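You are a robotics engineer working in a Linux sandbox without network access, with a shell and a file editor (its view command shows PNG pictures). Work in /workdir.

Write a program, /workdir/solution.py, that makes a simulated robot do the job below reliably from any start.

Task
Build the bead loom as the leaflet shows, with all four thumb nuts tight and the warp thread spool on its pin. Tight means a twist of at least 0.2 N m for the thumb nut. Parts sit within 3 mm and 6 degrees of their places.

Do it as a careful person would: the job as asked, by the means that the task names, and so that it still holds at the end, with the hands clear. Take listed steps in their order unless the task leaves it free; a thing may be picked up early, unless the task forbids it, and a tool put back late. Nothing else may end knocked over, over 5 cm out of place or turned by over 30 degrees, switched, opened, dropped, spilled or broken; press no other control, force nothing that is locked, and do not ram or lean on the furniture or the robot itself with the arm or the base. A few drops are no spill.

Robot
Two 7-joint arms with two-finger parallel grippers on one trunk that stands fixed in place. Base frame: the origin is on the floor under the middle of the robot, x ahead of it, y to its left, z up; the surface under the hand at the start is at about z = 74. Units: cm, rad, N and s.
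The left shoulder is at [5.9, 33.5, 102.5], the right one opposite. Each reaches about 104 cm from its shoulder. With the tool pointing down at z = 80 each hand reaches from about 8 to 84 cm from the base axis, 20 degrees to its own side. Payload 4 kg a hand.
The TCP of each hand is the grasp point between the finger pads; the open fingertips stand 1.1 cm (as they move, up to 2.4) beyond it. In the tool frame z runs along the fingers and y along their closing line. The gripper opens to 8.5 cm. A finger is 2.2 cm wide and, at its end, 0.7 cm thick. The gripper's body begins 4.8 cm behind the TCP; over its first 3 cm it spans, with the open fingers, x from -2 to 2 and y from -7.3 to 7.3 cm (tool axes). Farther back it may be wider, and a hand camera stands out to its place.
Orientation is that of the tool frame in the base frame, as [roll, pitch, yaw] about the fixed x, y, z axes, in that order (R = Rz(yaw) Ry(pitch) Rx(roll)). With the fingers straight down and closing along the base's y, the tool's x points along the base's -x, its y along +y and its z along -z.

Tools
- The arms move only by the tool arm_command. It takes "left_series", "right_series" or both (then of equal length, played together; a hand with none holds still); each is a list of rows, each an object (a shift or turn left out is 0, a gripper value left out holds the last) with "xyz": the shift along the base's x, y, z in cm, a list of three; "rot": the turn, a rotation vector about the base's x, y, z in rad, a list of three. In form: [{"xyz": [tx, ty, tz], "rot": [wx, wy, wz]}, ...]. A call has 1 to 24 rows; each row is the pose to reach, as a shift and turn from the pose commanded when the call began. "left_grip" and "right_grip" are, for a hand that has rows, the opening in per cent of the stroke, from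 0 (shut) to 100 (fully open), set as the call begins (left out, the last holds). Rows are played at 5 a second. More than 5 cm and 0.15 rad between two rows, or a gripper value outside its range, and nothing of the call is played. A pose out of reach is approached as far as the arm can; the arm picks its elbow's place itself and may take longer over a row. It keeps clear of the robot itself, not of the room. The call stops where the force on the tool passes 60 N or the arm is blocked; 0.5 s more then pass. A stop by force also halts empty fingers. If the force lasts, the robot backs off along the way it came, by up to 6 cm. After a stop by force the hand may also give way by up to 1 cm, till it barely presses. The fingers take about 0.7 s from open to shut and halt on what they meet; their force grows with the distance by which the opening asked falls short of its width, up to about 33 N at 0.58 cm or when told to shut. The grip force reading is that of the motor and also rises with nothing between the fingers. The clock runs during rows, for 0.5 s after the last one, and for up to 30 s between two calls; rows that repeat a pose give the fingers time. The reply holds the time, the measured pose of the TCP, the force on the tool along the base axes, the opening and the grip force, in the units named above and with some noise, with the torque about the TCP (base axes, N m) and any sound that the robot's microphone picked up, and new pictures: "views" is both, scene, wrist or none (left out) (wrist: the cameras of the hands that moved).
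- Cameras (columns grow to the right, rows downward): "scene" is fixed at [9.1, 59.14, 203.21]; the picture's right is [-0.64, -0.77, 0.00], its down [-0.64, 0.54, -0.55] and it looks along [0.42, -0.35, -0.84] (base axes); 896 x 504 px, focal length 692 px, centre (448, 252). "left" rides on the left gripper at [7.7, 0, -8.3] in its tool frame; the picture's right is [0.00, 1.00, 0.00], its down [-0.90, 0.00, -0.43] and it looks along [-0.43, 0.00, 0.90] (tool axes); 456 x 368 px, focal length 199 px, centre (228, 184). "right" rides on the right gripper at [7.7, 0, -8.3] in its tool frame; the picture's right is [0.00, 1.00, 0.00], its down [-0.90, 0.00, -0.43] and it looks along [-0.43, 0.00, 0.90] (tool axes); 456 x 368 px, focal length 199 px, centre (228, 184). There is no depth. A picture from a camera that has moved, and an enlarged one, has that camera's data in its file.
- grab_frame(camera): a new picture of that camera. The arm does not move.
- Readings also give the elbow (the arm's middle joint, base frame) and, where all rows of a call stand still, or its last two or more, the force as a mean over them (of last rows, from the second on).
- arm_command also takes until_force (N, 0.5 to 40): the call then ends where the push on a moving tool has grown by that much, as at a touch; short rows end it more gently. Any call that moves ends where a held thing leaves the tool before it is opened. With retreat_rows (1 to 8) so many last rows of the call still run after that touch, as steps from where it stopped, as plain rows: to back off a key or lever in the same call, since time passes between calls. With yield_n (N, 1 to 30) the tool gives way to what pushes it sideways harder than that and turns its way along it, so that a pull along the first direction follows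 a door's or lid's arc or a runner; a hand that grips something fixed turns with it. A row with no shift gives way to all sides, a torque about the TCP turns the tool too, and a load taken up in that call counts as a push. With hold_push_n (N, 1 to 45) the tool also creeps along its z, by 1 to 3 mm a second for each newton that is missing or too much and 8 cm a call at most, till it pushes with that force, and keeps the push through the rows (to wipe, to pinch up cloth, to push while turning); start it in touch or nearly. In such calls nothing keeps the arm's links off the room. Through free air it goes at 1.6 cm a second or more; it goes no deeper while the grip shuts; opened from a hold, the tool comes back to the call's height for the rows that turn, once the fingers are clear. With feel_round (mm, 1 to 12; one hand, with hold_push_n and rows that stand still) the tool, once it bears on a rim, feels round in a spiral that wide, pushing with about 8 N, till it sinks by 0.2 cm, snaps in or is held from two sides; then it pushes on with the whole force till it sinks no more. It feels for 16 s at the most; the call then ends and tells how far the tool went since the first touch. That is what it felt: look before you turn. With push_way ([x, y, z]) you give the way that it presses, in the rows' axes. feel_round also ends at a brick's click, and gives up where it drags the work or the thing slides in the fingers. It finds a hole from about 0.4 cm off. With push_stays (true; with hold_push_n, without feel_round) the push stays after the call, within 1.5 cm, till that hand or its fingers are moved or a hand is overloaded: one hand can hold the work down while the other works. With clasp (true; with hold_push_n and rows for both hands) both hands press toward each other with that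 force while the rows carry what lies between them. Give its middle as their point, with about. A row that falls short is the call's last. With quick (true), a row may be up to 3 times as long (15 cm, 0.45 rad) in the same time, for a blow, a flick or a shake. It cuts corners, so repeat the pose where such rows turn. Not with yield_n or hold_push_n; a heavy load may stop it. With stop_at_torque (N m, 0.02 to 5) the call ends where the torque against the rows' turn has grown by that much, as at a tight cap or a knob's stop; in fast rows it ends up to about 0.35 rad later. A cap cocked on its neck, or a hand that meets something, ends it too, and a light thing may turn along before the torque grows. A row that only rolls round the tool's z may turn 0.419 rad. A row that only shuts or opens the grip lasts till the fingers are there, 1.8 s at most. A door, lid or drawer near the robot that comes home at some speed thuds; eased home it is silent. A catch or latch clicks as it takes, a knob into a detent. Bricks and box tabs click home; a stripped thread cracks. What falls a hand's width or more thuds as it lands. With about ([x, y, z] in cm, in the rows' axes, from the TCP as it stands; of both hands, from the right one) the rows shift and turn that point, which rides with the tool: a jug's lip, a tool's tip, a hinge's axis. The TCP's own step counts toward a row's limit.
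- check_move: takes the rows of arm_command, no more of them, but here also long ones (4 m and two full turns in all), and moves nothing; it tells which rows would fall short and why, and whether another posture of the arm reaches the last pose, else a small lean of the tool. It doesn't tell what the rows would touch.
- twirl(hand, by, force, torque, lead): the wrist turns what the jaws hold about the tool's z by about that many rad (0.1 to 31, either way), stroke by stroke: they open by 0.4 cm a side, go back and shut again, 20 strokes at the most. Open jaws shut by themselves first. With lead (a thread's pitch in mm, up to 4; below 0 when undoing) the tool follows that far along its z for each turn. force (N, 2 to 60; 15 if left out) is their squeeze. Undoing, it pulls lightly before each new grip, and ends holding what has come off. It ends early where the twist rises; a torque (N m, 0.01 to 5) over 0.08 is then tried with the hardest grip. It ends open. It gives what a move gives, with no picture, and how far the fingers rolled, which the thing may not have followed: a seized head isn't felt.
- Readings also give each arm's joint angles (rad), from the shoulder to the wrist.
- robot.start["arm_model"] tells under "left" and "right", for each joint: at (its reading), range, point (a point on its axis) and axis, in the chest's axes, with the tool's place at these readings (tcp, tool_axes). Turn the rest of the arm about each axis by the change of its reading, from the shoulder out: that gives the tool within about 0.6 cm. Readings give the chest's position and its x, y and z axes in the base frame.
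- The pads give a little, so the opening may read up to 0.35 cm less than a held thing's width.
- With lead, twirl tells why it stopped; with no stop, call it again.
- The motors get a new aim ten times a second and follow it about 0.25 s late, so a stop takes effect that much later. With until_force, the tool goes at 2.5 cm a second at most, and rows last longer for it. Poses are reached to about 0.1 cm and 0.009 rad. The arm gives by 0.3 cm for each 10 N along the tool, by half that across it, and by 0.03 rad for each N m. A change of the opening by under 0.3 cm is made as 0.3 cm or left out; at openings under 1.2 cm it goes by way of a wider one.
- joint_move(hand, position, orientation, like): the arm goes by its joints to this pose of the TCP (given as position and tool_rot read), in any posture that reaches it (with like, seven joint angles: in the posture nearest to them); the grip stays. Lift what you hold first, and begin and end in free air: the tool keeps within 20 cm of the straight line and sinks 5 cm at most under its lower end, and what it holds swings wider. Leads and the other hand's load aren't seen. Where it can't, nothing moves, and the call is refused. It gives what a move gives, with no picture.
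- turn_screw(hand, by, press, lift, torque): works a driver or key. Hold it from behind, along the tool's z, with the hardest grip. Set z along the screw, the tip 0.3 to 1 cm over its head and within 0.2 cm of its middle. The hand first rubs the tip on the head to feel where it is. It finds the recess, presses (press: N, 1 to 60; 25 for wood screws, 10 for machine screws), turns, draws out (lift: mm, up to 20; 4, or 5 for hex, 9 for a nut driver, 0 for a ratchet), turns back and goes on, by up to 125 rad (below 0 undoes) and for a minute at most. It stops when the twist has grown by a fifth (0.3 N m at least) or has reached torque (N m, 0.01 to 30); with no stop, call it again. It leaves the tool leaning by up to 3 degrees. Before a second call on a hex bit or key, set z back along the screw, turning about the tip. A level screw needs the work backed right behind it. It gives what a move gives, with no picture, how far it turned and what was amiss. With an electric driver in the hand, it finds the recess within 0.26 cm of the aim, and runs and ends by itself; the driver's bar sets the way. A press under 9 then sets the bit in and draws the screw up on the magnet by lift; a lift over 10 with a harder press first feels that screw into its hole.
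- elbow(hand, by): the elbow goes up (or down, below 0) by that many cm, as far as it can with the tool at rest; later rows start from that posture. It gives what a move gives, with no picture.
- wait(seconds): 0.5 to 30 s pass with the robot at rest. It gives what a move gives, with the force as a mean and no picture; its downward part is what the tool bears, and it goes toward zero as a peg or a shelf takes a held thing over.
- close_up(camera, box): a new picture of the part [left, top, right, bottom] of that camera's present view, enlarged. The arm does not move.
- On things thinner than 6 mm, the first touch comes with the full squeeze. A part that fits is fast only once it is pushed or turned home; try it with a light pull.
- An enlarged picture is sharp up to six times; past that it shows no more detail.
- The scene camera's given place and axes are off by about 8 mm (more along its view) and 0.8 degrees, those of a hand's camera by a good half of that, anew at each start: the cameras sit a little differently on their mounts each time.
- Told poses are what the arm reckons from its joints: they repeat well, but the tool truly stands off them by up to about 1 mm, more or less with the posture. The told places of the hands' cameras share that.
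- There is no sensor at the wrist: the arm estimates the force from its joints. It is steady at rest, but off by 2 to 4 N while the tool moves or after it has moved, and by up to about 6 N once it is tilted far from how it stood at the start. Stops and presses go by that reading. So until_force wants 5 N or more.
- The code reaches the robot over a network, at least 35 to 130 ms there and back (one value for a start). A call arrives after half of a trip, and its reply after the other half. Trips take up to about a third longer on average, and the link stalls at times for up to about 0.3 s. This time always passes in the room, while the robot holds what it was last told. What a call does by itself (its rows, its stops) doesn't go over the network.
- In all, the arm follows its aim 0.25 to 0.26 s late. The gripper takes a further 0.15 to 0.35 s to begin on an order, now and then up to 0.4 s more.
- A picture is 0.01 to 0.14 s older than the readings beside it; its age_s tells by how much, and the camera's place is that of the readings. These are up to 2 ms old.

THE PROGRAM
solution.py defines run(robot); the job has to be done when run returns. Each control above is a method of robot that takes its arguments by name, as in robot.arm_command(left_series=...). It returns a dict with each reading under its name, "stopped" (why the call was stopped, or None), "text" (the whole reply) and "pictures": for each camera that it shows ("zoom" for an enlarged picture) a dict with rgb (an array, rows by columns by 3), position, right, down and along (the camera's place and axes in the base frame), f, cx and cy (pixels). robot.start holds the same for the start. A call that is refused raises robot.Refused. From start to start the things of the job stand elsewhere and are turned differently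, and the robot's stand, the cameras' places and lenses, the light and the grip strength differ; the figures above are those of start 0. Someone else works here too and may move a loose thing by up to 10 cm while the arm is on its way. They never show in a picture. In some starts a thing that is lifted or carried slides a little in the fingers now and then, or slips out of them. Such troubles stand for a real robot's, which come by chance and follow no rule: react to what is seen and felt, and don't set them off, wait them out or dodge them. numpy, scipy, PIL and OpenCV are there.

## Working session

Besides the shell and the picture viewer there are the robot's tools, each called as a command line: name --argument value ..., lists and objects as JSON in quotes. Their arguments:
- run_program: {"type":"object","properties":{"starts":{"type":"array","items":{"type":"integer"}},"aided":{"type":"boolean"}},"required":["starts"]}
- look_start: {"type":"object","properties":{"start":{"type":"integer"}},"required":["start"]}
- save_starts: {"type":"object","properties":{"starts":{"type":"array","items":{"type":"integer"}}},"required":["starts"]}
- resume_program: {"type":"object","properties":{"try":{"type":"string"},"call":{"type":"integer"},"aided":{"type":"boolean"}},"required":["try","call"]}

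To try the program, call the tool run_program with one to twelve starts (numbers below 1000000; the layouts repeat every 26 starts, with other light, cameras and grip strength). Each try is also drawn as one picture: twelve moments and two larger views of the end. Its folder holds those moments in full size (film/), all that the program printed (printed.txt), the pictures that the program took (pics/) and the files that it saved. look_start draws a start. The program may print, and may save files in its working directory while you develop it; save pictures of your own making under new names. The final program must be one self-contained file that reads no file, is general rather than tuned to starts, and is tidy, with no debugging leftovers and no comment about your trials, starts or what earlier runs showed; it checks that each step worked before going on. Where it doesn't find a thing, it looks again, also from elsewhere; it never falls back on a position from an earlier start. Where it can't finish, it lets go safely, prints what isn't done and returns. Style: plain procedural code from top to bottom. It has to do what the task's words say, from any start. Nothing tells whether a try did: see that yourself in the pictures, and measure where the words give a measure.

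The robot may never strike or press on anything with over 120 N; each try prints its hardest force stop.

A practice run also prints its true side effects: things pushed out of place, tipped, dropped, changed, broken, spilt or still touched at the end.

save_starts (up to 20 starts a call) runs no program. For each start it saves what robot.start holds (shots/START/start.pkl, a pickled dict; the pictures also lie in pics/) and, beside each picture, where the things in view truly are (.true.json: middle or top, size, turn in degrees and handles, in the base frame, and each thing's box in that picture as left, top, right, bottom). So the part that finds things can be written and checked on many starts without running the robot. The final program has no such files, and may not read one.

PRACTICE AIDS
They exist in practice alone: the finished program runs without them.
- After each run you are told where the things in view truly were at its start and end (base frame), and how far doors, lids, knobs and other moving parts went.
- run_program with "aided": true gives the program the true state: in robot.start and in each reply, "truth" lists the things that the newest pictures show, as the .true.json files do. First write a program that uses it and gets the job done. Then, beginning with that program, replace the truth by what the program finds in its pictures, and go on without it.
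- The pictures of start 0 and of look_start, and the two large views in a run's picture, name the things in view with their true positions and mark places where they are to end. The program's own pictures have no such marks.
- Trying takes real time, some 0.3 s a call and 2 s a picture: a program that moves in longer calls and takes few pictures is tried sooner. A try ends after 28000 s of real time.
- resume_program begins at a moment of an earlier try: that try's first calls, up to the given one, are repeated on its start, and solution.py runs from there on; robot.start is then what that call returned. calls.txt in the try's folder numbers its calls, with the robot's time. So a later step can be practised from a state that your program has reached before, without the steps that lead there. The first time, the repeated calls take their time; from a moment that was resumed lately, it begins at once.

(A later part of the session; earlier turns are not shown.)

```bash
cd /workdir && ls runs | tail -8 && grep -E "OFFSET|ROOM|nudged|Trying" runs/025_start*/log.txt | cut -c1-220 | head -60; wc -l src/*.py
```

```text
024_start27
024_start35
024_start37
024_start40
025_start27
025_start35
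025_start37
025_start40
runs/025_start27/log.txt:[114 282] OFFSET roller -0.25666700646242296
runs/025_start27/log.txt:[141 339] OFFSET roller 0.27121971281131046
runs/025_start27/log.txt:[166 389] OFFSET bridge 0.5915107675292599
runs/025_start27/log.txt:[187 423] OFFSET bridge -0.750251724142073
runs/025_start27/log.txt:[250 548] ROOM before -1.0 [('m side', [0.09, -4.43, 3.8]), ('roller', [12.51, 0.13, 5.3]), ('bridge', [9.36, 0.72, 6.3]), ('m side', [0.07, 4.59, 3.8]), ('roller', [-12.46, 0.22, 5.3]), ('bridge
runs/025_start27/log.txt:[256 558]    nudged left roller [ 0.033  0.003 -0.034] [-0.5 -0.9 -1.1]
runs/025_start27/log.txt:[265 579]    nudged right roller [-0.004 -0.006 -0.048] [ 3.1 -0.8  1.8]
runs/025_start27/log.txt:[274 599]    nudged left bridge [0.069 0.02  0.017] [ 0.4 -1.1 -2.7]
runs/025_start27/log.txt:[281 609]    nudged left bridge [0.005 0.03  0.002] [ 1.  -1.2 -1.8]
runs/025_start27/log.txt:[284 615] ROOM after -1.0 [('m side', [-0.07, -4.57, 3.8]), ('roller', [12.43, -0.15, 5.3]), ('bridge', [9.3, 0.4, 6.3]), ('m side', [0.09, 4.45, 3.8]), ('roller', [-12.53, 0.33, 5.3]), ('bridge'
runs/025_start27/log.txt:[284 615] Trying again: the rail doesn't go in.
runs/025_start27/log.txt:[350 742] ROOM before 1.0 [('m side', [0.12, -4.36, 3.8]), ('roller', [12.56, 0.23, 5.3]), ('bridge', [9.33, 0.53, 6.3]), ('m side', [0.15, 4.66, 3.8]), ('roller', [-12.4, 0.36, 5.3]), ('bridge',
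runs/025_start27/log.txt:[356 752]    nudged left roller [ 0.014 -0.029 -0.003] [-1.   0.6 -1.7]
runs/025_start27/log.txt:[365 773]    nudged right roller [-0.054  0.015 -0.072] [ 0.  -0.4  0.7]
runs/025_start27/log.txt:[374 793]    nudged left bridge [-0.051 -0.006  0.007] [-1.   0.  -1.1]
runs/025_start27/log.txt:[381 804]    nudged left bridge [-0.015  0.036  0.028] [-0.5 -0.8 -1.1]
runs/025_start27/log.txt:[384 809] ROOM after 1.0 [('m side', [0.02, -4.41, 3.8]), ('roller', [12.49, 0.01, 5.3]), ('bridge', [9.3, -0.17, 6.3]), ('m side', [0.11, 4.61, 3.8]), ('roller', [-12.46, 0.19, 5.3]), ('bridge',
runs/025_start27/log.txt:[384 809] Trying again: the rail doesn't go in.
runs/025_start35/log.txt:[97 247] OFFSET roller 0.3390354198583368
runs/025_start35/log.txt:[118 284] OFFSET roller -0.26670434962618184
runs/025_start35/log.txt:[139 317] OFFSET bridge 0.6299047246782488
runs/025_start35/log.txt:[164 363] OFFSET bridge -0.4851856893430101
runs/025_start35/log.txt:[223 482] ROOM before -1.0 [('m side', [-0.05, -4.62, 3.8]), ('roller', [-12.54, -0.27, 5.3]), ('bridge', [-9.24, -0.38, 6.3]), ('m side', [-0.02, 4.48, 3.8]), ('roller', [12.57, 0.03, 5.3]), ('b
runs/025_start35/log.txt:[229 493]    nudged left roller [-0.031 -0.063 -0.063] [-0.9  0.7  0.9]
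runs/025_start35/log.txt:[239 515]    nudged right roller [ 0.055 -0.065  0.019] [-0.7  0.4  0.1]
runs/025_start35/log.txt:[249 537]    nudged left bridge [0.048 0.009 0.027] [-0.4 -0.1  0.8]
runs/025_start35/log.txt:[259 559]    nudged right bridge [ 0.037 -0.008 -0.012] [1.1 2.2 1.5]
runs/025_start35/log.txt:[264 570] ROOM after -1.0 [('m side', [-0.05, -4.53, 3.8]), ('roller', [-12.55, -0.23, 5.3]), ('bridge', [-9.25, 0.17, 6.3]), ('m side', [-0.05, 4.57, 3.8]), ('roller', [12.55, 0.18, 5.3]), ('bri
runs/025_start35/log.txt:[264 570] Trying again: the rail doesn't go in.
runs/025_start35/log.txt:[334 715] ROOM before 1.0 [('m side', [0.03, -4.57, 3.8]), ('roller', [-12.55, -0.11, 5.3]), ('bridge', [-9.15, -0.03, 6.3]), ('m side', [0.07, 4.53, 3.8]), ('roller', [12.55, 0.08, 5.3]), ('brid
runs/025_start35/log.txt:[340 725]    nudged left roller [ 0.046 -0.043 -0.034] [-0.6  0.  -0.3]
runs/025_start35/log.txt:[349 746]    nudged right roller [-0.427 -0.011  0.118] [0.5 0.3 2.7]
runs/025_start35/log.txt:[359 768]    nudged left bridge [-0.06  -0.001  0.006] [-0.5  0.8 -0.1]
runs/025_start35/log.txt:[369 790]    nudged right bridge [ 0.005 -0.035  0.007] [-2.   0.3  2.1]
runs/025_start35/log.txt:[374 801] ROOM after 1.0 [('m side', [-0.02, -4.56, 3.8]), ('roller', [-12.62, -0.15, 5.3]), ('bridge', [-9.22, -0.16, 6.3]), ('m side', [-0.02, 4.54, 3.8]), ('roller', [12.48, 0.13, 5.3]), ('bri
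runs/025_start35/log.txt:[374 801] Trying again: the rail doesn't go in.
runs/025_start35/log.txt:[379 814] Trying again: there is no room to take the rail.
runs/025_start37/log.txt:[101 254] Trying again: the roller has slipped out of the fingers.
runs/025_start37/log.txt:[117 287] OFFSET roller 0.3358264012114563
runs/025_start37/log.txt:[142 333] OFFSET roller -0.2844341992033268
runs/025_start37/log.txt:[163 368] OFFSET bridge 0.6179423953213501
runs/025_start37/log.txt:[184 401] OFFSET bridge -0.7963357589175224
runs/025_start37/log.txt:[248 536] ROOM before -1.0 [('m side', [0.24, -4.55, 3.8]), ('roller', [-12.34, -0.1, 5.3]), ('bridge', [-9.02, 0.41, 6.3]), ('m side', [0.09, 4.46, 3.8]), ('roller', [12.66, -0.29, 5.3]), ('brid
runs/025_start37/log.txt:[254 548]    nudged right roller [ 0.009  0.064 -0.041] [-0.9  0.7 -2. ]
runs/025_start37/log.txt:[263 568]    nudged left roller [-0.037  0.012 -0.004] [-0.4 -0.3 -0.6]
runs/025_start37/log.txt:[272 589]    nudged right bridge [ 0.072 -0.005  0.019] [-0.7  0.6 -1.5]
runs/025_start37/log.txt:[281 609]    nudged left bridge [-0.085  0.046  0.027] [-0.6  1.1 -0.2]
runs/025_start37/log.txt:[285 622] ROOM after -1.0 [('m side', [0.19, -4.57, 3.8]), ('roller', [-12.41, -0.18, 5.3]), ('bridge', [-9.1, 0.35, 6.3]), ('m side', [-0.0, 4.43, 3.8]), ('roller', [12.59, -0.16, 5.3]), ('bridg
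runs/025_start37/log.txt:[285 622] Trying again: the rail doesn't go in.
runs/025_start37/log.txt:[367 787] ROOM before 1.0 [('m side', [0.26, -4.45, 3.8]), ('roller', [-12.31, 0.02, 5.3]), ('bridge', [-9.0, 0.32, 6.3]), ('m side', [0.12, 4.56, 3.8]), ('roller', [12.7, 0.09, 5.3]), ('bridge',
runs/025_start37/log.txt:[373 797]    nudged right roller [-0.006 -0.046 -0.032] [-1.5  1.5 -0.5]
runs/025_start37/log.txt:[382 816]    nudged left roller [-0.021  0.005 -0.014] [0.4 0.1 0.6]
runs/025_start37/log.txt:[391 837]    nudged right bridge [ 0.024 -0.017  0.008] [-0.5  1.4 -1.1]
runs/025_start37/log.txt:[400 858]    nudged left bridge [-0.048 -0.014 -0.004] [-1.3  0.2  0.7]
runs/025_start37/log.txt:[404 870] ROOM after 1.0 [('m side', [0.21, -4.51, 3.8]), ('roller', [-12.37, -0.05, 5.3]), ('bridge', [-9.07, -0.04, 6.3]), ('m side', [0.07, 4.49, 3.8]), ('roller', [12.64, 0.03, 5.3]), ('bridg
runs/025_start37/log.txt:[404 870] Trying again: the rail doesn't go in.
runs/025_start40/log.txt:[98 249] OFFSET roller -0.31443719738472553
runs/025_start40/log.txt:[128 311] OFFSET roller 0.30771152013930236
runs/025_start40/log.txt:[149 344] OFFSET bridge 0.7333780361915726
runs/025_start40/log.txt:[174 393] OFFSET bridge -0.5293183274509701
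  209 src/a_shapes.py
  223 src/b_vision.py
  348 src/c_find.py
  235 src/d_move.py
  289 src/e_plan.py
  666 src/f_job.py
 1970 total
```

```bash
cd /workdir && cat src/f_job.py
```

```text
# ---------------------------------------------------------------- keeping track of the table

def missing(kind):
    held = [arm["held"] for arm in arms.values() if arm["held"]]
    return COUNTS[kind] - sum(thing["kind"] == kind for thing in all_things() + held)


def forget(part):
    """Takes note that this loose part has to be sought again."""
    world["loose"], world["lost_near"] = without(world["loose"], part), centre_of(part)


def move_loom(pose):
    """Takes the base to be at this pose, and with it all that has been fitted."""
    shift = pose @ inverse(world["base"]["pose"])
    for thing in [world["base"]] + world["fitted"]:
        thing["pose"] = shift @ thing["pose"]


def locate_loom(views, anywhere=False):
    """Measures the loom anew, as one thing. False if it doesn't show."""
    loom, others = joined([world["base"]] + world["fitted"]), world["loose"] + world["fixtures"]
    stayed, moved = dict(loom), dict(loom)
    confirm(views, stayed, others, reaches=(0.3, 0.15))
    confirm(views, moved, others)
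    found = moved if moved["score"] > stayed["score"] + 0.02 else stayed
    if anywhere and found["score"] < 0.7:
        found = max(found, find_loom(views, loom, world["fixtures"]) or found, key=lambda guess: guess["score"])
    print('   loom %.2f %.2f %.2f' % (stayed['score'], moved['score'], found['score']), (inverse(loom['pose']) @ found['pose'])[:2, 3], '%.4f' % turn_of(inverse(loom['pose']) @ found['pose'])[2], found.get('spread', [0, 0])[:2])  #D
    if found["score"] > LEAST_SCORE["base"]:
        move_loom(found["pose"])
    return found["score"] > LEAST_SCORE["base"]


def check_loom(hand, views):
    """Measures the loom in these views, or else from farther off. It has to be about where it was."""
    before = world["base"]["pose"]
    if not locate_loom(views):
        locate_loom(views_of(hand, centre_of(world["base"]), height=27), anywhere=True)
        raise Trouble("the base didn't show where it was")
    if norm(apply(world["base"]["pose"] - before, SHAPES["base"]["corners"])).max() > 2:
        raise Trouble("the base has been moved")


def review(views, parts):
    """Measures these loose parts anew, and forgets those that are gone."""
    for part in parts:
        others, trial = without(all_things(), part), dict(part)
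        match = colour_match(views, part, others)
        if match is None:
            continue
        if confirm(views, trial, others) > LEAST_SCORE[part["kind"]]:
            part.update(trial)
        elif match < 0.3:
            print('   gone', part['kind'], centre_of(part), match, trial['score'])  #D
            forget(part)


def survey_poses(hand):
    """Places from which the camera sees the table; all of them are higher than the leaflet."""
    s, z = SIGN[hand], world["table"]
    return [tilted((50, 38 * s, z + 31), 0, 0), tilted((64, 44 * s, z + 33), 0, 0.5),
            tilted((64, 6 * s, z + 32), -0.3 * s, 0.7), tilted((48, 6 * s, z + 31), -1.4 * s, 0.2),
            tilted((52, 26 * s, z + 31), 1.3 * s, 0.3)]


def views_of(hand, point, headings=(0, -1.6, 1.3), height=19, aside=0):
    """Views of a point from some sides, as far as the arm gets there: from above, or aslant from this far aside."""
    take_turn(hand)
    inward = (SHOULDERS[hand] - point)[:2] / norm((SHOULDERS[hand] - point)[:2])
    views = []
    for heading in SIGN[hand] * np.array(headings):
        for back in range(0 if aside else 4, 44, 2):
            near = point[:2] + back * inward + aside * np.array([np.cos(heading), np.sin(heading)])
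            tool = tilted((*near, world["table"] + height), heading, 0 if aside else 0.25)
            if strain(hand, tool, REACH - 1) < np.inf and clearance(moving_things(hand, tool), world["fixtures"]) > 2.5:
                travel(hand, tool)
                views.append(look(hand))
                break
    return views


def nearer_hand(point):
    return "left" if point[1] > centre_of(world["base"])[1] / 2 else "right"


def find_missing(views):
    """Adds the missing parts that show in these views, after a close look at how each one rests."""
    for kind in COUNTS:
        for _ in range(missing(kind)):
            part = find_part(views, kind, all_things(), LIES[kind])
            if part is None:
                break
            print('   found', kind, centre_of(part), '%.2f' % part['score'], part['lie'])  #D
            if len(LIES[kind]) > 1:
                hand = nearer_hand(centre_of(part))
                set_opening(hand, STROKE)
                part = best_lie(views_of(hand, centre_of(part), (-2.2, -0.7, 0.7, 2.2), 12, 9), part, all_things())
            if part is not None:
                print('   rests', kind, centre_of(part), '%.2f' % part['score'], part['lie'], '%.2f' % yaw_of(part['pose']))  #D
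                world["loose"].append(part)


def find_strays(views, point):
    """Adds the missing parts that lie on or against other things, after a look at this point from all round."""
    hand = nearer_hand(point)
    set_opening(hand, STROKE)
    headings = np.array([-2.4, -1.4, 0, 1.4, 2.4]) + np.random.uniform(-0.2, 0.2)
    views = views[-3:] + views_of(hand, point, headings, 20, 12)
    for kind in COUNTS:
        for _ in range(missing(kind)):
            part = find_stray(views, kind, all_things(), point)
            if part is None:
                break
            print('   stray', kind, centre_of(part), '%.2f' % part['score'], '%.2f' % part['lie'], '%.2f' % yaw_of(part['pose']))  #D
            world["loose"].append(part)


def survey():
    """Views of the whole table."""
    views = []
    for hand in HANDS:
        take_turn(hand)
        set_opening(hand, STROKE)
        for tool in survey_poses(hand):
            travel(hand, shifted(tool, np.r_[np.random.uniform(-3, 3, 2), 0]))
            views.append(look(hand))
    return views


def search():
    """Looks for missing parts: where one has just been lost, then all over the table and round the loom."""
    places = [None] if world["lost_near"] is None else [world["lost_near"], None]
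    world["loose"] = [part for part in world["loose"] if not is_stray(part)]
    world["lost_near"] = None
    for point in places:
        if point is None:
            views = survey()
        else:
            set_opening(nearer_hand(point), STROKE)
            views = views_of(nearer_hand(point), point, height=24)
        locate_loom(views, anywhere=True)
        review(views, world["loose"])
        find_missing(views)
        if any(map(missing, COUNTS)):
            find_strays(views, centre_of(world["base"]) if point is None else point)
        if not any(map(missing, COUNTS)):
            return


def get_ready(robot):
    """Brings both arms into their working posture, surveys the table and calibrates the cameras."""
    world.update(robot=robot, table=74.0, mount={hand: NOMINAL_MOUNT for hand in HANDS},
                 top=np.ones(GRID.shape[:2], bool), base=None, fitted=[], loose=[], fixtures=[], failures=[],
                 doubts=[], lost_near=None)
    note(robot.start)
    pictures = {hand: [robot.start["pictures"][hand]] for hand in HANDS}
    for arm in arms.values():
        arm.update(aim=arm["tool"], doubt=1.0, held=None, parked=False)
    for hand in HANDS:
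        take_posture(hand, survey_poses(hand)[0])
    for shift in ((0, 0, 0), (-3, 3, 5)):
        for hand in HANDS:
            for tool in survey_poses(hand):
                go(hand, shifted(tool, shift))
                pictures[hand].append(play(hand, [arms[hand]["aim"]], views="wrist")["pictures"][hand])
            go(hand, survey_poses(hand)[0])
        world["gains"] = {hand: colour_cast(pictures[hand]) for hand in HANDS}
        views = [make_view(hand, picture, STROKE) for hand in HANDS for picture in pictures[hand]]
        base = world["base"] = find_loom(views, make_thing("base", np.eye(4)), [])
        if base is not None:
            break
    else:
        raise Trouble("the base isn't to be seen")
    calibrate(views, [base], (2.0, 1.2, 0.6, 0.3))
    world["top"] = table_top(views, base)
    leaflet = find_leaflet(views, [base])
    world["fixtures"] = [leaflet] if leaflet else []
    for kind, count in COUNTS.items():
        for _ in range(count):
            part = find_part(views, kind, all_things(), (0,))
            world["loose"] += [part] if part else []
    print('   found', [(t['kind'], round(float(t['score']), 2)) for t in world['loose']], leaflet and leaflet['pose'][:2, 3])  #D
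    for hand in HANDS:
        close = views_of(hand, centre_of(base) + (0, 8 * SIGN[hand], 0), (1.4, 0, -1.4, -2.6), 15)
        review(close, world["loose"])
        own = [view for view in views if view["hand"] == hand]
        calibrate(own + close, [base] + world["loose"], (0.6, 0.3, 0.15, 0.15))
        print('mount', hand, (inverse(NOMINAL_MOUNT) @ world['mount'][hand])[:3, 3], turn_of(inverse(NOMINAL_MOUNT) @ world['mount'][hand]))  #D


# ---------------------------------------------------------------- taking and putting down

def look_at_part(hand, part, grasp):
    """Measures the part from where the hand is about to take it. It has to be about where it was."""
    tool, above = part["pose"] @ grasp["tool"], overhead(part["kind"], part["pose"], grasp)
    behind = tool @ make_pose((0, 0, (above[2, 3] - tool[2, 3]) / tool[2, 2]))
    is_free = strain(hand, behind) < np.inf and clearance([hand_at(behind, STROKE)], world["fixtures"]) > 2
    travel(hand, behind if is_free else above)
    set_opening(hand, STROKE)
    views, before = [look(hand)], dict(part)
    if confirm(views, dict(part), without(all_things(), part)) < 0.6:
        print('   second look', confirm(views, dict(part), without(all_things(), part)))  #D
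        views += views_of(hand, centre_of(part), (-1.2, 1.2))
    part["score"] = 0
    review(views, [near for near in world["loose"] if gap(near, part, 6) < 6])
    print('   seen', part['kind'], '%.2f' % part['score'], centre_of(part), centre_of(part) - centre_of(before))  #D
    if part["score"] == 0:
        forget(part)
    if part["score"] == 0 or norm(centre_of(part) - centre_of(before)) > 1.5:
        raise Trouble(f"the {part['kind']} isn't where it was")


def close_on(hand, kind, pose, grasp, opening):
    """Comes down on the thing and grips it. False if the hand meets something on the way or doesn't get hold of it."""
    arm, tool = arms[hand], pose @ grasp["tool"]
    travel(hand, overhead(kind, pose, grasp))
    set_opening(hand, opening)
    if press(hand, tool, 9, 0.5) and norm(arm["tool"][:3, 3] - tool[:3, 3]) > 0.3:
        print('   met something', (arm['tool'] - tool)[:3, 3], arm['force'])  #D
        return False
    set_opening(hand, 0)
    print('   grip', hand, kind, arm['width'], (inverse(tool) @ arm['tool'])[:3, 3], turn_of(inverse(tool) @ arm['tool']), arm['joints'])  #D
    if grasp["least"] < arm["width"] < grasp["width"] + (0.3 if grasp["square"] else 1.5):
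        return True
    set_opening(hand, opening)
    return False


def take(plan):
    hand, part, grasp = plan["hand"], plan["part"], plan["grasp"]
    arm, kind = arms[hand], part["kind"]
    part["pose"] = plan["take"]["pose"]
    take_turn(hand)
    if not is_stray(part):
        look_at_part(hand, part, grasp)
    opening = free_opening(part["pose"], grasp, without(all_things(), part), TAKE_MARGINS)
    if opening is None:
        raise Trouble(f"there is no room to take the {kind}")
    if not close_on(hand, kind, part["pose"], grasp, opening):
        forget(part)
        raise Trouble(f"the fingers didn't get hold of the {kind}")
    # Shutting the jaws has centred the part between them; the rest of the arm's miss stays.
    miss = inverse(arm["tool"]) @ part["pose"] @ grasp["tool"]
    arm.update(held=part, grasp=grasp, source={"pose": part["pose"], "opening": opening, "lie": part["lie"]},
               in_hand=make_pose(miss[:3, 3] * (1, 0, 1), turn_of(miss) * (0, 1, 0)) @ inverse(grasp["tool"]))
    world["loose"] = without(world["loose"], part)
    rise(hand)


def look_holding(hand):
    """A view with a part in the hand. Notes if the part has clearly sunk or swung in the fingers."""
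    arm, view = arms[hand], look(hand)
    if arm["grasp"]["square"]:
        part, bare = view["carried"][0], dict(view, carried=[])
        kept, slid = dict(part), dict(part)
        confirm([bare], kept, all_things(), (0.04, 0, 0.04, 0, 0.003, 0), (0.15,))
        confirm([bare], slid, all_things(), (0.04, 0, 0.6, 0, 0.15, 0), (0.8, 0.4, 0.2, 0.15))
        slide = inverse(part["pose"]) @ slid["pose"]
        print('   held %.2f %.2f' % (kept['score'], slid['score']), slide[[0, 2], 3], '%.3f' % turn_of(slide)[1], slid['spread'][[0, 2, 4]], 'w', arm['width'])  #D
        needed = max(kept["score"] + 0.15, 0.5 if slide[2, 3] < 0 else 0.8)  # a part seldom slides up
        if slid["score"] > needed and norm(slide[:3, 3]) + 3 * norm(turn_of(slide)) > 0.35:
            print('   SLID')  #D
            view["carried"], arm["in_hand"] = [slid], inverse(view["tool"]) @ slid["pose"]
    return view


def let_go(hand, opening, back=0.0):
    """Opens the fingers, draws them back along their length by so much, and lifts the hand."""
    arms[hand]["held"] = None
    set_opening(hand, max(opening, arms[hand]["width"] + 0.5))
    if back:
        go(hand, arms[hand]["aim"] @ make_pose((0, 0, -back)), 0.5)
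    rise(hand)


def put_down(hand, put):
    """Sets the held part on the table. If that is to change how it rests, it has to be sought there."""
    arm = arms[hand]
    part = dict(arm["held"], pose=put["pose"])
    travel(hand, overhead(part["kind"], put["pose"], arm["grasp"]))
    look_holding(hand)
    tool = put["pose"] @ inverse(arm["in_hand"])
    if strain(hand, tool, REACH + 0.6) == np.inf or lowest([hand_at(tool, put["opening"])]) < 0:
        tool = put["pose"] @ arm["grasp"]["tool"]
    go(hand, shifted(tool, 3 * UP), 2.0)
    press(hand, shifted(tool, -0.15 * UP), 6)
    print('   put', (arm['tool'] - tool)[:3, 3], arm['width'], arm['joints'])  #D
    settles = put["lie"] != part["lie"] or is_stray(part)
    let_go(hand, put["opening"], 2.0 * settles)
    world["loose"].append(part)
    if settles:
        forget(part)
        travel(hand, survey_poses(hand)[0])
        take_posture(hand, survey_poses(hand)[0])


def relay(plan):
    print('relay', plan['hand'], plan['part']['kind'], centre_of(plan['part']), '->', plan['put']['pose'][:2, 3], 'cost %.1f' % plan['grasp']['cost'], plan['grasp']['square'], plan['part']['lie'], plan['grasp']['lie'])  #D
    world["plan"] = plan
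    take(plan)
    put_down(plan["hand"], plan["put"])


def slide(plan):
    """Draws a part over the table with the shut fingers on its top. Then it has to be sought again."""
    hand, part, arm = plan["hand"], plan["part"], arms[plan["hand"]]
    print('slide', hand, part['kind'], centre_of(part), plan['shift'])  #D
    take_turn(hand)
    travel(hand, shifted(plan["tool"], (CARRY - lowest([hand_at(plan["tool"], 0)])) * UP))
< truncated lines 311-366 >
...ars the way and pulls the base nearer by the stud that is next to its middle."""
    shift, swept, in_way = plan_drag()
    print('drag', shift, [part['kind'] for part in in_way])  #D
    if in_way:
        plan = plan_relay(in_way[:1], keep_out=swept)
        if plan is None:
            raise Trouble(f"a {in_way[0]['kind']} lies in the base's way")
        return relay(plan)
    seat = min((loom_seat(-STUD, y, 0) for y in (-STUD, STUD)), key=lambda seat: (world["base"]["pose"] @ seat)[0, 3])
    hand, grasp, seat = plan_touch("stud", seat, grasps_of("stud")[:4], 1.0)
    check_loom(hand, views_of(hand, (world["base"]["pose"] @ seat)[:3, 3], (0,)))
    if not close_on(hand, "stud", world["base"]["pose"] @ seat, grasp, 2.6):
        raise Trouble("the fingers didn't get hold of the base's stud")
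    start = arms[hand]["tool"]
    press(hand, shifted(arms[hand]["aim"], shift), 20, 0.5)
    move_loom(shifted(world["base"]["pose"], (arms[hand]["tool"] - start)[:3, 3] * (1, 1, 0)))
    let_go(hand, 2.6)
    locate_loom(views_of(hand, centre_of(world["base"]), (0, -1.4)), anywhere=True)


# ---------------------------------------------------------------- building the loom

# The leaflet's steps: the part, its seats in the loom's frame, and how high it is when it begins to go in.
STEPS = [
    ("side", [loom_seat(0, y, BASE_TOP) for y in (-STUD, STUD)], STUD_TOP),
    ("roller", [loom_seat(x, 0, BASE_TOP + 3.52, np.pi / 2) for x in (-ROLLER_X, ROLLER_X)], BASE_TOP + 5.3),
    ("bridge", [loom_seat(x, 0, BASE_TOP + 2.75, np.pi / 2) for x in (-BRIDGE_X, BRIDGE_X)], BASE_TOP + 4),
    ("rail", [loom_seat(0, y, BASE_TOP + 4) for y in (-STUD, STUD)], STUD_TOP),
    ("nut", [loom_seat(x, y, BASE_TOP + 5.2) for x, y in STUDS], STUD_TOP),
    ("spool", [loom_seat(PIN_X, 0, BASE_TOP)], PIN_TOP),
]

# For nudging a part that lies across the sides: the fingertips' height in its frame, and their run-up.
NUDGES = {"roller": (0.7, 0.45), "bridge": (2.3, 1.2)}
NUDGE_Y = 4.25  # where the shut fingers just touch a part that lies amid the loom

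TIGHT_AIM = 0.3  # N m, well over the 0.2 that is asked for
TWIST_PER_SQUEEZE = 0.0075  # N m for each N of the grip, when the pads begin to slip on a nut
TWIST_PER_STROKE = 0.02  # N m that a slow stroke with slipping pads adds


def true_seat(kind, seat, views):
    """Where the part belongs. Rollers and bridges lie in the sides, which have some play on their studs."""
    pose = world["base"]["pose"] @ seat
    if kind in ("roller", "bridge"):
        sides = [dict(thing) for thing in world["fitted"] if thing["kind"] == "side"]
        others = [thing for thing in all_things() if thing["kind"] != "side"]
        fit(views, sides, (0.05, 0.05, 0.01, 0.005, 0.001, 0.01), others, (0.3, 0.15))
        notches = [apply(side["pose"], [(seat[0, 3], 0, 0), (-seat[0, 3], 0, 0)]) for side in sides]
        notches = [pair[norm(pair - pose[:3, 3]).argmin()] for pair in notches]
        along, across, _ = apply(inverse(pose), np.mean(notches, 0))
        pose = pose @ make_pose((along if kind == "roller" else 0, across, 0))  # a bridge has to fit between the rails
    return pose


def wiggle(hand, tool, size):
    """Pushes the held part down lightly while it goes round in a spiral and turns a little to and fro."""
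    start = shifted(tool, (arms[hand]["aim"][2, 3] - tool[2, 3]) * UP)
    angles = np.arange(1, 24) * 0.82
    poses = [make_pose(start[:3, 3] + size * angle / angles[-1] * np.array([np.cos(angle), np.sin(angle), 0]),
                       0.06 * size * np.sin(0.6 * angle) * UP) @ shifted(start, -start[:3, 3]) for angle in angles]
    play(hand, poses + [start], hold_push_n=5, push_way=[0, 0, -1])


def lower_in(hand, tool, slack):
    """Lowers the held part, feeling for the way where it catches. True if it ends within slack of its seat."""
    arm = arms[hand]
    for size in (0, 0.2, 0.35, 0.35):
        if size:
            wiggle(hand, tool, size)
        press(hand, shifted(tool, -0.3 * UP), 6)
        print('   pushed', size, 'left %.2f' % (arm['tool'][2, 3] - tool[2, 3]), (arm['tool'] - tool)[:2, 3], arm['force'])  #D
        if arm["tool"][2, 3] - tool[2, 3] < slack:
            return True
    return False


def roll(hand, angle, pace, **options):
    """Turns the tool about its own axis, clockwise as seen from behind it."""
    steps = np.linspace(0, angle, int(abs(angle) / pace) + 2)[1:]
    follow(hand, [arms[hand]["aim"] @ make_pose(turn=step * UP) for step in steps], **options)


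def start_thread(hand, tool, feel):
    """Sets the nut on its stud and turns it under a light push. True if it then holds against a light pull."""
    arm = arms[hand]
    press(hand, tool, 6, 0.15)
    print('   touched %.2f' % (arm['tool'][2, 3] - tool[2, 3]), (arm['tool'] - tool)[:2, 3])  #D
    if feel:
        wiggle(hand, tool, 0.3)
    for share in (0.5, 1):
        roll(hand, share * (arm["roll"] + 2.6), 0.15, hold_push_n=5)
        print('   rolled %.2f' % (arm['tool'][2, 3] - tool[2, 3]), (arm['tool'] - tool)[:2, 3], '%.2f' % arm['roll'], arm['force'])  #D
    readings = []
    for lift in (0.25, 0.3, -0.3):
        play(hand, [shifted(arm["aim"], lift * UP)] * 3)
        readings.append(arm["tool"][2, 3] + 0.03 * arm["force"][2])
    print('   pull test %.2f' % (readings[1] - readings[0]))  #D
    return readings[1] - readings[0] < 0.08


def insert(hand, seat, entry):
    """Carries the held part to its seat, measuring both on the way, and lowers it. False if it doesn't go in."""
    arm = arms[hand]
    kind, depth = arm["held"]["kind"], entry - seat[2, 3]
    top = overhead(kind, world["base"]["pose"] @ seat, arm["grasp"])
    views = []
    for forward in (8, 5, 2, 0):
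        tool = shifted(top, forward * top[:3, 0] * (1, 1, 0) + 4 * UP)
        if strain(hand, tool) < np.inf and clearance(moving_things(hand, tool), world["fixtures"]) > 2.5:
            travel(hand, tool)
            views.append(look_holding(hand))
            break
    travel(hand, top)
    views.append(look_holding(hand))
    check_loom(hand, views)
    for attempt in range(2):
        tool = true_seat(kind, seat, views) @ inverse(arm["in_hand"])
        must_go(hand, shifted(tool, (depth + 1.5) * UP), 2.0)
        views = views[:2 * (attempt == 0)] + [look_holding(hand)]
        check_loom(hand, views)
        tool = true_seat(kind, seat, views) @ inverse(arm["in_hand"])
        if kind == "nut" and (norm(arm["in_hand"][:2, 3]) > 0.2 or arm["in_hand"][2, 2] > -0.998):
            raise Trouble("the nut has slid in the fingers")
        must_go(hand, shifted(tool, (depth + 2) * UP), 2.0)
        must_go(hand, shifted(tool, (depth + 0.7) * UP), 0.5)
        print('   miss', (arm['tool'] - tool)[:2, 3], turn_of(inverse(tool) @ arm['tool']))  #D
        if start_thread(hand, tool, attempt > 0) if kind == "nut" else lower_in(hand, tool, max(0.35, depth / 5)):
            return True
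        go(hand, shifted(arm["aim"], (tool[2, 3] + depth + 1.5 - arm["aim"][2, 3]) * UP), 0.5)
    return False


def make_room(side):
    """Nudges the rollers and bridges with the shut fingers, till their thick middles clear the rail on this side."""
    grasps = [make_grasp(0, (0, 0, 0), tilt) for tilt in (0, 0.15, 0.3, 0.45)]
    for part in [part for part in world["fitted"] if part["kind"] in NUDGES]:
        (height, run_up), (x, _, z) = NUDGES[part["kind"]], part["seat"][:3, 3]
        hand, grasp, place = plan_touch("rail", loom_seat(x, side * NUDGE_Y, z + height), grasps, 0.2)
        take_turn(hand)
        set_opening(hand, 0)
        travel(hand, overhead("rail", world["base"]["pose"] @ place, grasp))
        locate_loom([look(hand)])
        start, end = (world["base"]["pose"] @ shifted(place, (0, side * y, 0)) @ grasp["tool"] for y in (run_up, 0))
        must_go(hand, shifted(start, 3 * UP), 2.0)
        if not press(hand, start, 6):
            press(hand, end, 6, 0.15)
        print('   nudged', hand, part['kind'], (arms[hand]['tool'] - end)[:3, 3], arms[hand]['force'])  #D
        rise(hand)


def tighten(hand, height):
    """Runs the nut down its stud till the twist rises, then turns it on with the hardest grip while the pads slip.

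    height is that of the tool with the nut home. True if the twist was felt both before and after the hard strokes.
    """
    arm, was_home = arms[hand], False
    arm["held"] = None
    for _ in range(8):
        stopped = call("twirl", hand=hand, by=20, lead=1.0, torque=0.13)["stopped"] or ""
        is_home = "rose to the torque" in stopped or "turns too hard" in stopped
        print('   twirl', arm['tool'][:3, 3], '%.2f' % height, stopped, NUTS())  #D
        lose_aim(hand)
        start = tool_pose((*arm["tool"][:2, 3], height + 0.15), bearing(hand, arm["tool"]) + 1.5)
        go(hand, start, 1.0)
        if is_home and was_home:
            return True
        twist, was_home = 0, is_home
        while is_home and twist < TIGHT_AIM:
            set_opening(hand, 0)
            twist = max(twist, TWIST_PER_SQUEEZE * arm["squeeze"]) + TWIST_PER_STROKE
            roll(hand, 3, 0.032)
            print('   hard stroke', arm['squeeze'], '%.2f' % twist, NUTS())  #D
            set_opening(hand, 3.6)
            go(hand, start)
    return False


def measure_seated(hand, kind, seat):
    """The part as it shows in or near its seat, or None; and whether it is within the task's limits."""
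    set_opening(hand, STROKE)
    views, part, score = [look(hand)], None, 0
    for more in (False, True):
        if more:
            views += views_of(hand, (world["base"]["pose"] @ seat)[:3, 3], (-1.2, 1.2))
        if score < 0.6:
            part = make_thing(kind, world["base"]["pose"] @ seat)
        world["fitted"].append(part)
        locate_loom(views)
        world["fitted"].pop()
        score = confirm(views, part, all_things(), (0.3, 0.3, 0.3 * (kind in ROUND), 0, 0, 0.03), (0.6, 0.3, 0.15))
        error = inverse(world["base"]["pose"] @ seat) @ part["pose"]
        print('   seated %.2f' % score, error[:3, 3], turn_of(error))  #D
        if score > 0.45 and norm(error[:2, 3]) < 0.3 and abs(error[2, 3]) < 0.45 and norm(turn_of(error)) < 0.08:
            return part, True
    return (part if score > 0.45 else None), False


def seat_part(plan, seat, entry):
    """Takes a part, sets it in its seat and checks that it is there."""
    hand, kind = plan["hand"], plan["part"]["kind"]
    put = inverse(world["base"]["pose"]) @ plan["put"]["pose"]
    if kind == "nut":  # wind the wrist back, so that the first turn can be a long one
        wound = bearing(hand, plan["put"]["pose"] @ plan["grasp"]["tool"]) + 2
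        put = put @ make_pose(turn=(wound - yaw_of(plan["put"]["pose"])) * UP)
    print('fit', kind, hand, 'cost %.2f' % plan['grasp']['cost'], centre_of(plan['part']), '->', plan['put']['pose'][:2, 3], plan['take']['opening'], plan['put']['opening'])  #D
    world["plan"] = plan
    take(plan)
    if not insert(hand, put, entry):
        if kind == "rail":
            clear_hands()
            make_room(np.sign(seat[1, 3]))
        raise Trouble(f"the {kind} doesn't go in")
    is_tight = kind == "nut" and tighten(hand, (world["base"]["pose"] @ put @ plan["grasp"]["tool"])[2, 3])
    let_go(hand, plan["put"]["opening"])
    part, is_seated = measure_seated(hand, kind, put)
    if is_seated or is_tight:
        world["fitted"].append(dict(make_thing(kind, world["base"]["pose"] @ put), seat=seat))
        world["doubts"] += ["a nut may not be tight"] * (kind == "nut" and not is_tight)
    elif part is not None:
        world["loose"].append(part)
        raise Trouble(f"the {kind} doesn't sit right")
    else:
        world["lost_near"] = (world["base"]["pose"] @ put)[:3, 3]
        raise Trouble(f"the {kind} isn't in its seat")


def next_move(kind, seat, entry):
    """One move toward filling this seat: a search, pulling the base nearer, moving a loose part, or seating one."""
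    strays = [part for part in world["loose"] if is_stray(part)]
    parts = strays or [part for part in world["loose"] if part["kind"] == kind]
    if world["lost_near"] is not None or not parts:
        return search()
    if not strays and not world["fitted"] and not studs_in_reach(world["base"]["pose"], 0.3):
        return drag_base()
    plan = None if strays else plan_direct(parts, world["base"]["pose"] @ seat)
    if plan is not None:
        return seat_part(plan, seat, entry)
    neighbours = [part for part in without(world["loose"], parts[0]) if gap(part, parts[0]) < 2.2]
    plan = plan_relay(parts, None if strays else world["base"]["pose"] @ seat) or plan_relay(neighbours)
    if plan is not None:
        return relay(plan)
    plan = plan_slide(parts[0])
    if plan is not None:
        return slide(plan)
    forget(parts[0])
    raise Trouble(f"no hand can get at the {parts[0]['kind']}")


def is_filled(seat):
    return any(thing["seat"] is seat for thing in world["fitted"])


def build():
    for kind, seats, entry in STEPS:
        for seat in sorted(seats, key=lambda seat: -(world["base"]["pose"] @ seat)[0, 3]):
            for _ in range(18):
                world["plan"] = None
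                try:
                    next_move(kind, seat, entry)
                except Trouble as trouble:
                    print(f"Trying again: {trouble}.")
                    if world["plan"]:
                        world["failures"].append((world["plan"]["hand"], id(world["plan"]["grasp"])))
                    clear_hands()
                if is_filled(seat):
                    break
            else:
                raise Trouble(f"a {kind} couldn't be fitted")


def inspect_loom():
    """Takes a last look at the whole loom, and notes the parts that don't show in their seats."""
    hand = nearer_hand(centre_of(world["base"]))
    set_opening(hand, STROKE)
    views = views_of(hand, centre_of(world["base"]), height=24)
    locate_loom(views, anywhere=True)
    matches = [(part["kind"], colour_match(views, part, all_things())) for part in world["fitted"]]
    print('   inspected', [(kind, match and round(float(match), 2)) for kind, match in matches])  #D
    world["doubts"] += [f"a {kind} doesn't show in its seat" for kind, match in matches
                        if match is not None and match < 0.3]


def run(robot):
    try:
        get_ready(robot)
        build()
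        inspect_loom()
    except Trouble as trouble:
        world["doubts"].append(str(trouble))
        clear_hands()
    for hand in HANDS:
        try:
            park(hand)
            if not arms[hand]["held"]:
                set_opening(hand, STROKE)
        except Trouble as trouble:
            print(f"The hand stays where it is: {trouble}.")
    undone = world["doubts"] + [f"a {kind} isn't fitted" for kind, seats, _ in STEPS for seat in seats
                                if not is_filled(seat)]
    print(f"The loom isn't finished: {'; '.join(undone)}." if undone else "The loom is built.")
```

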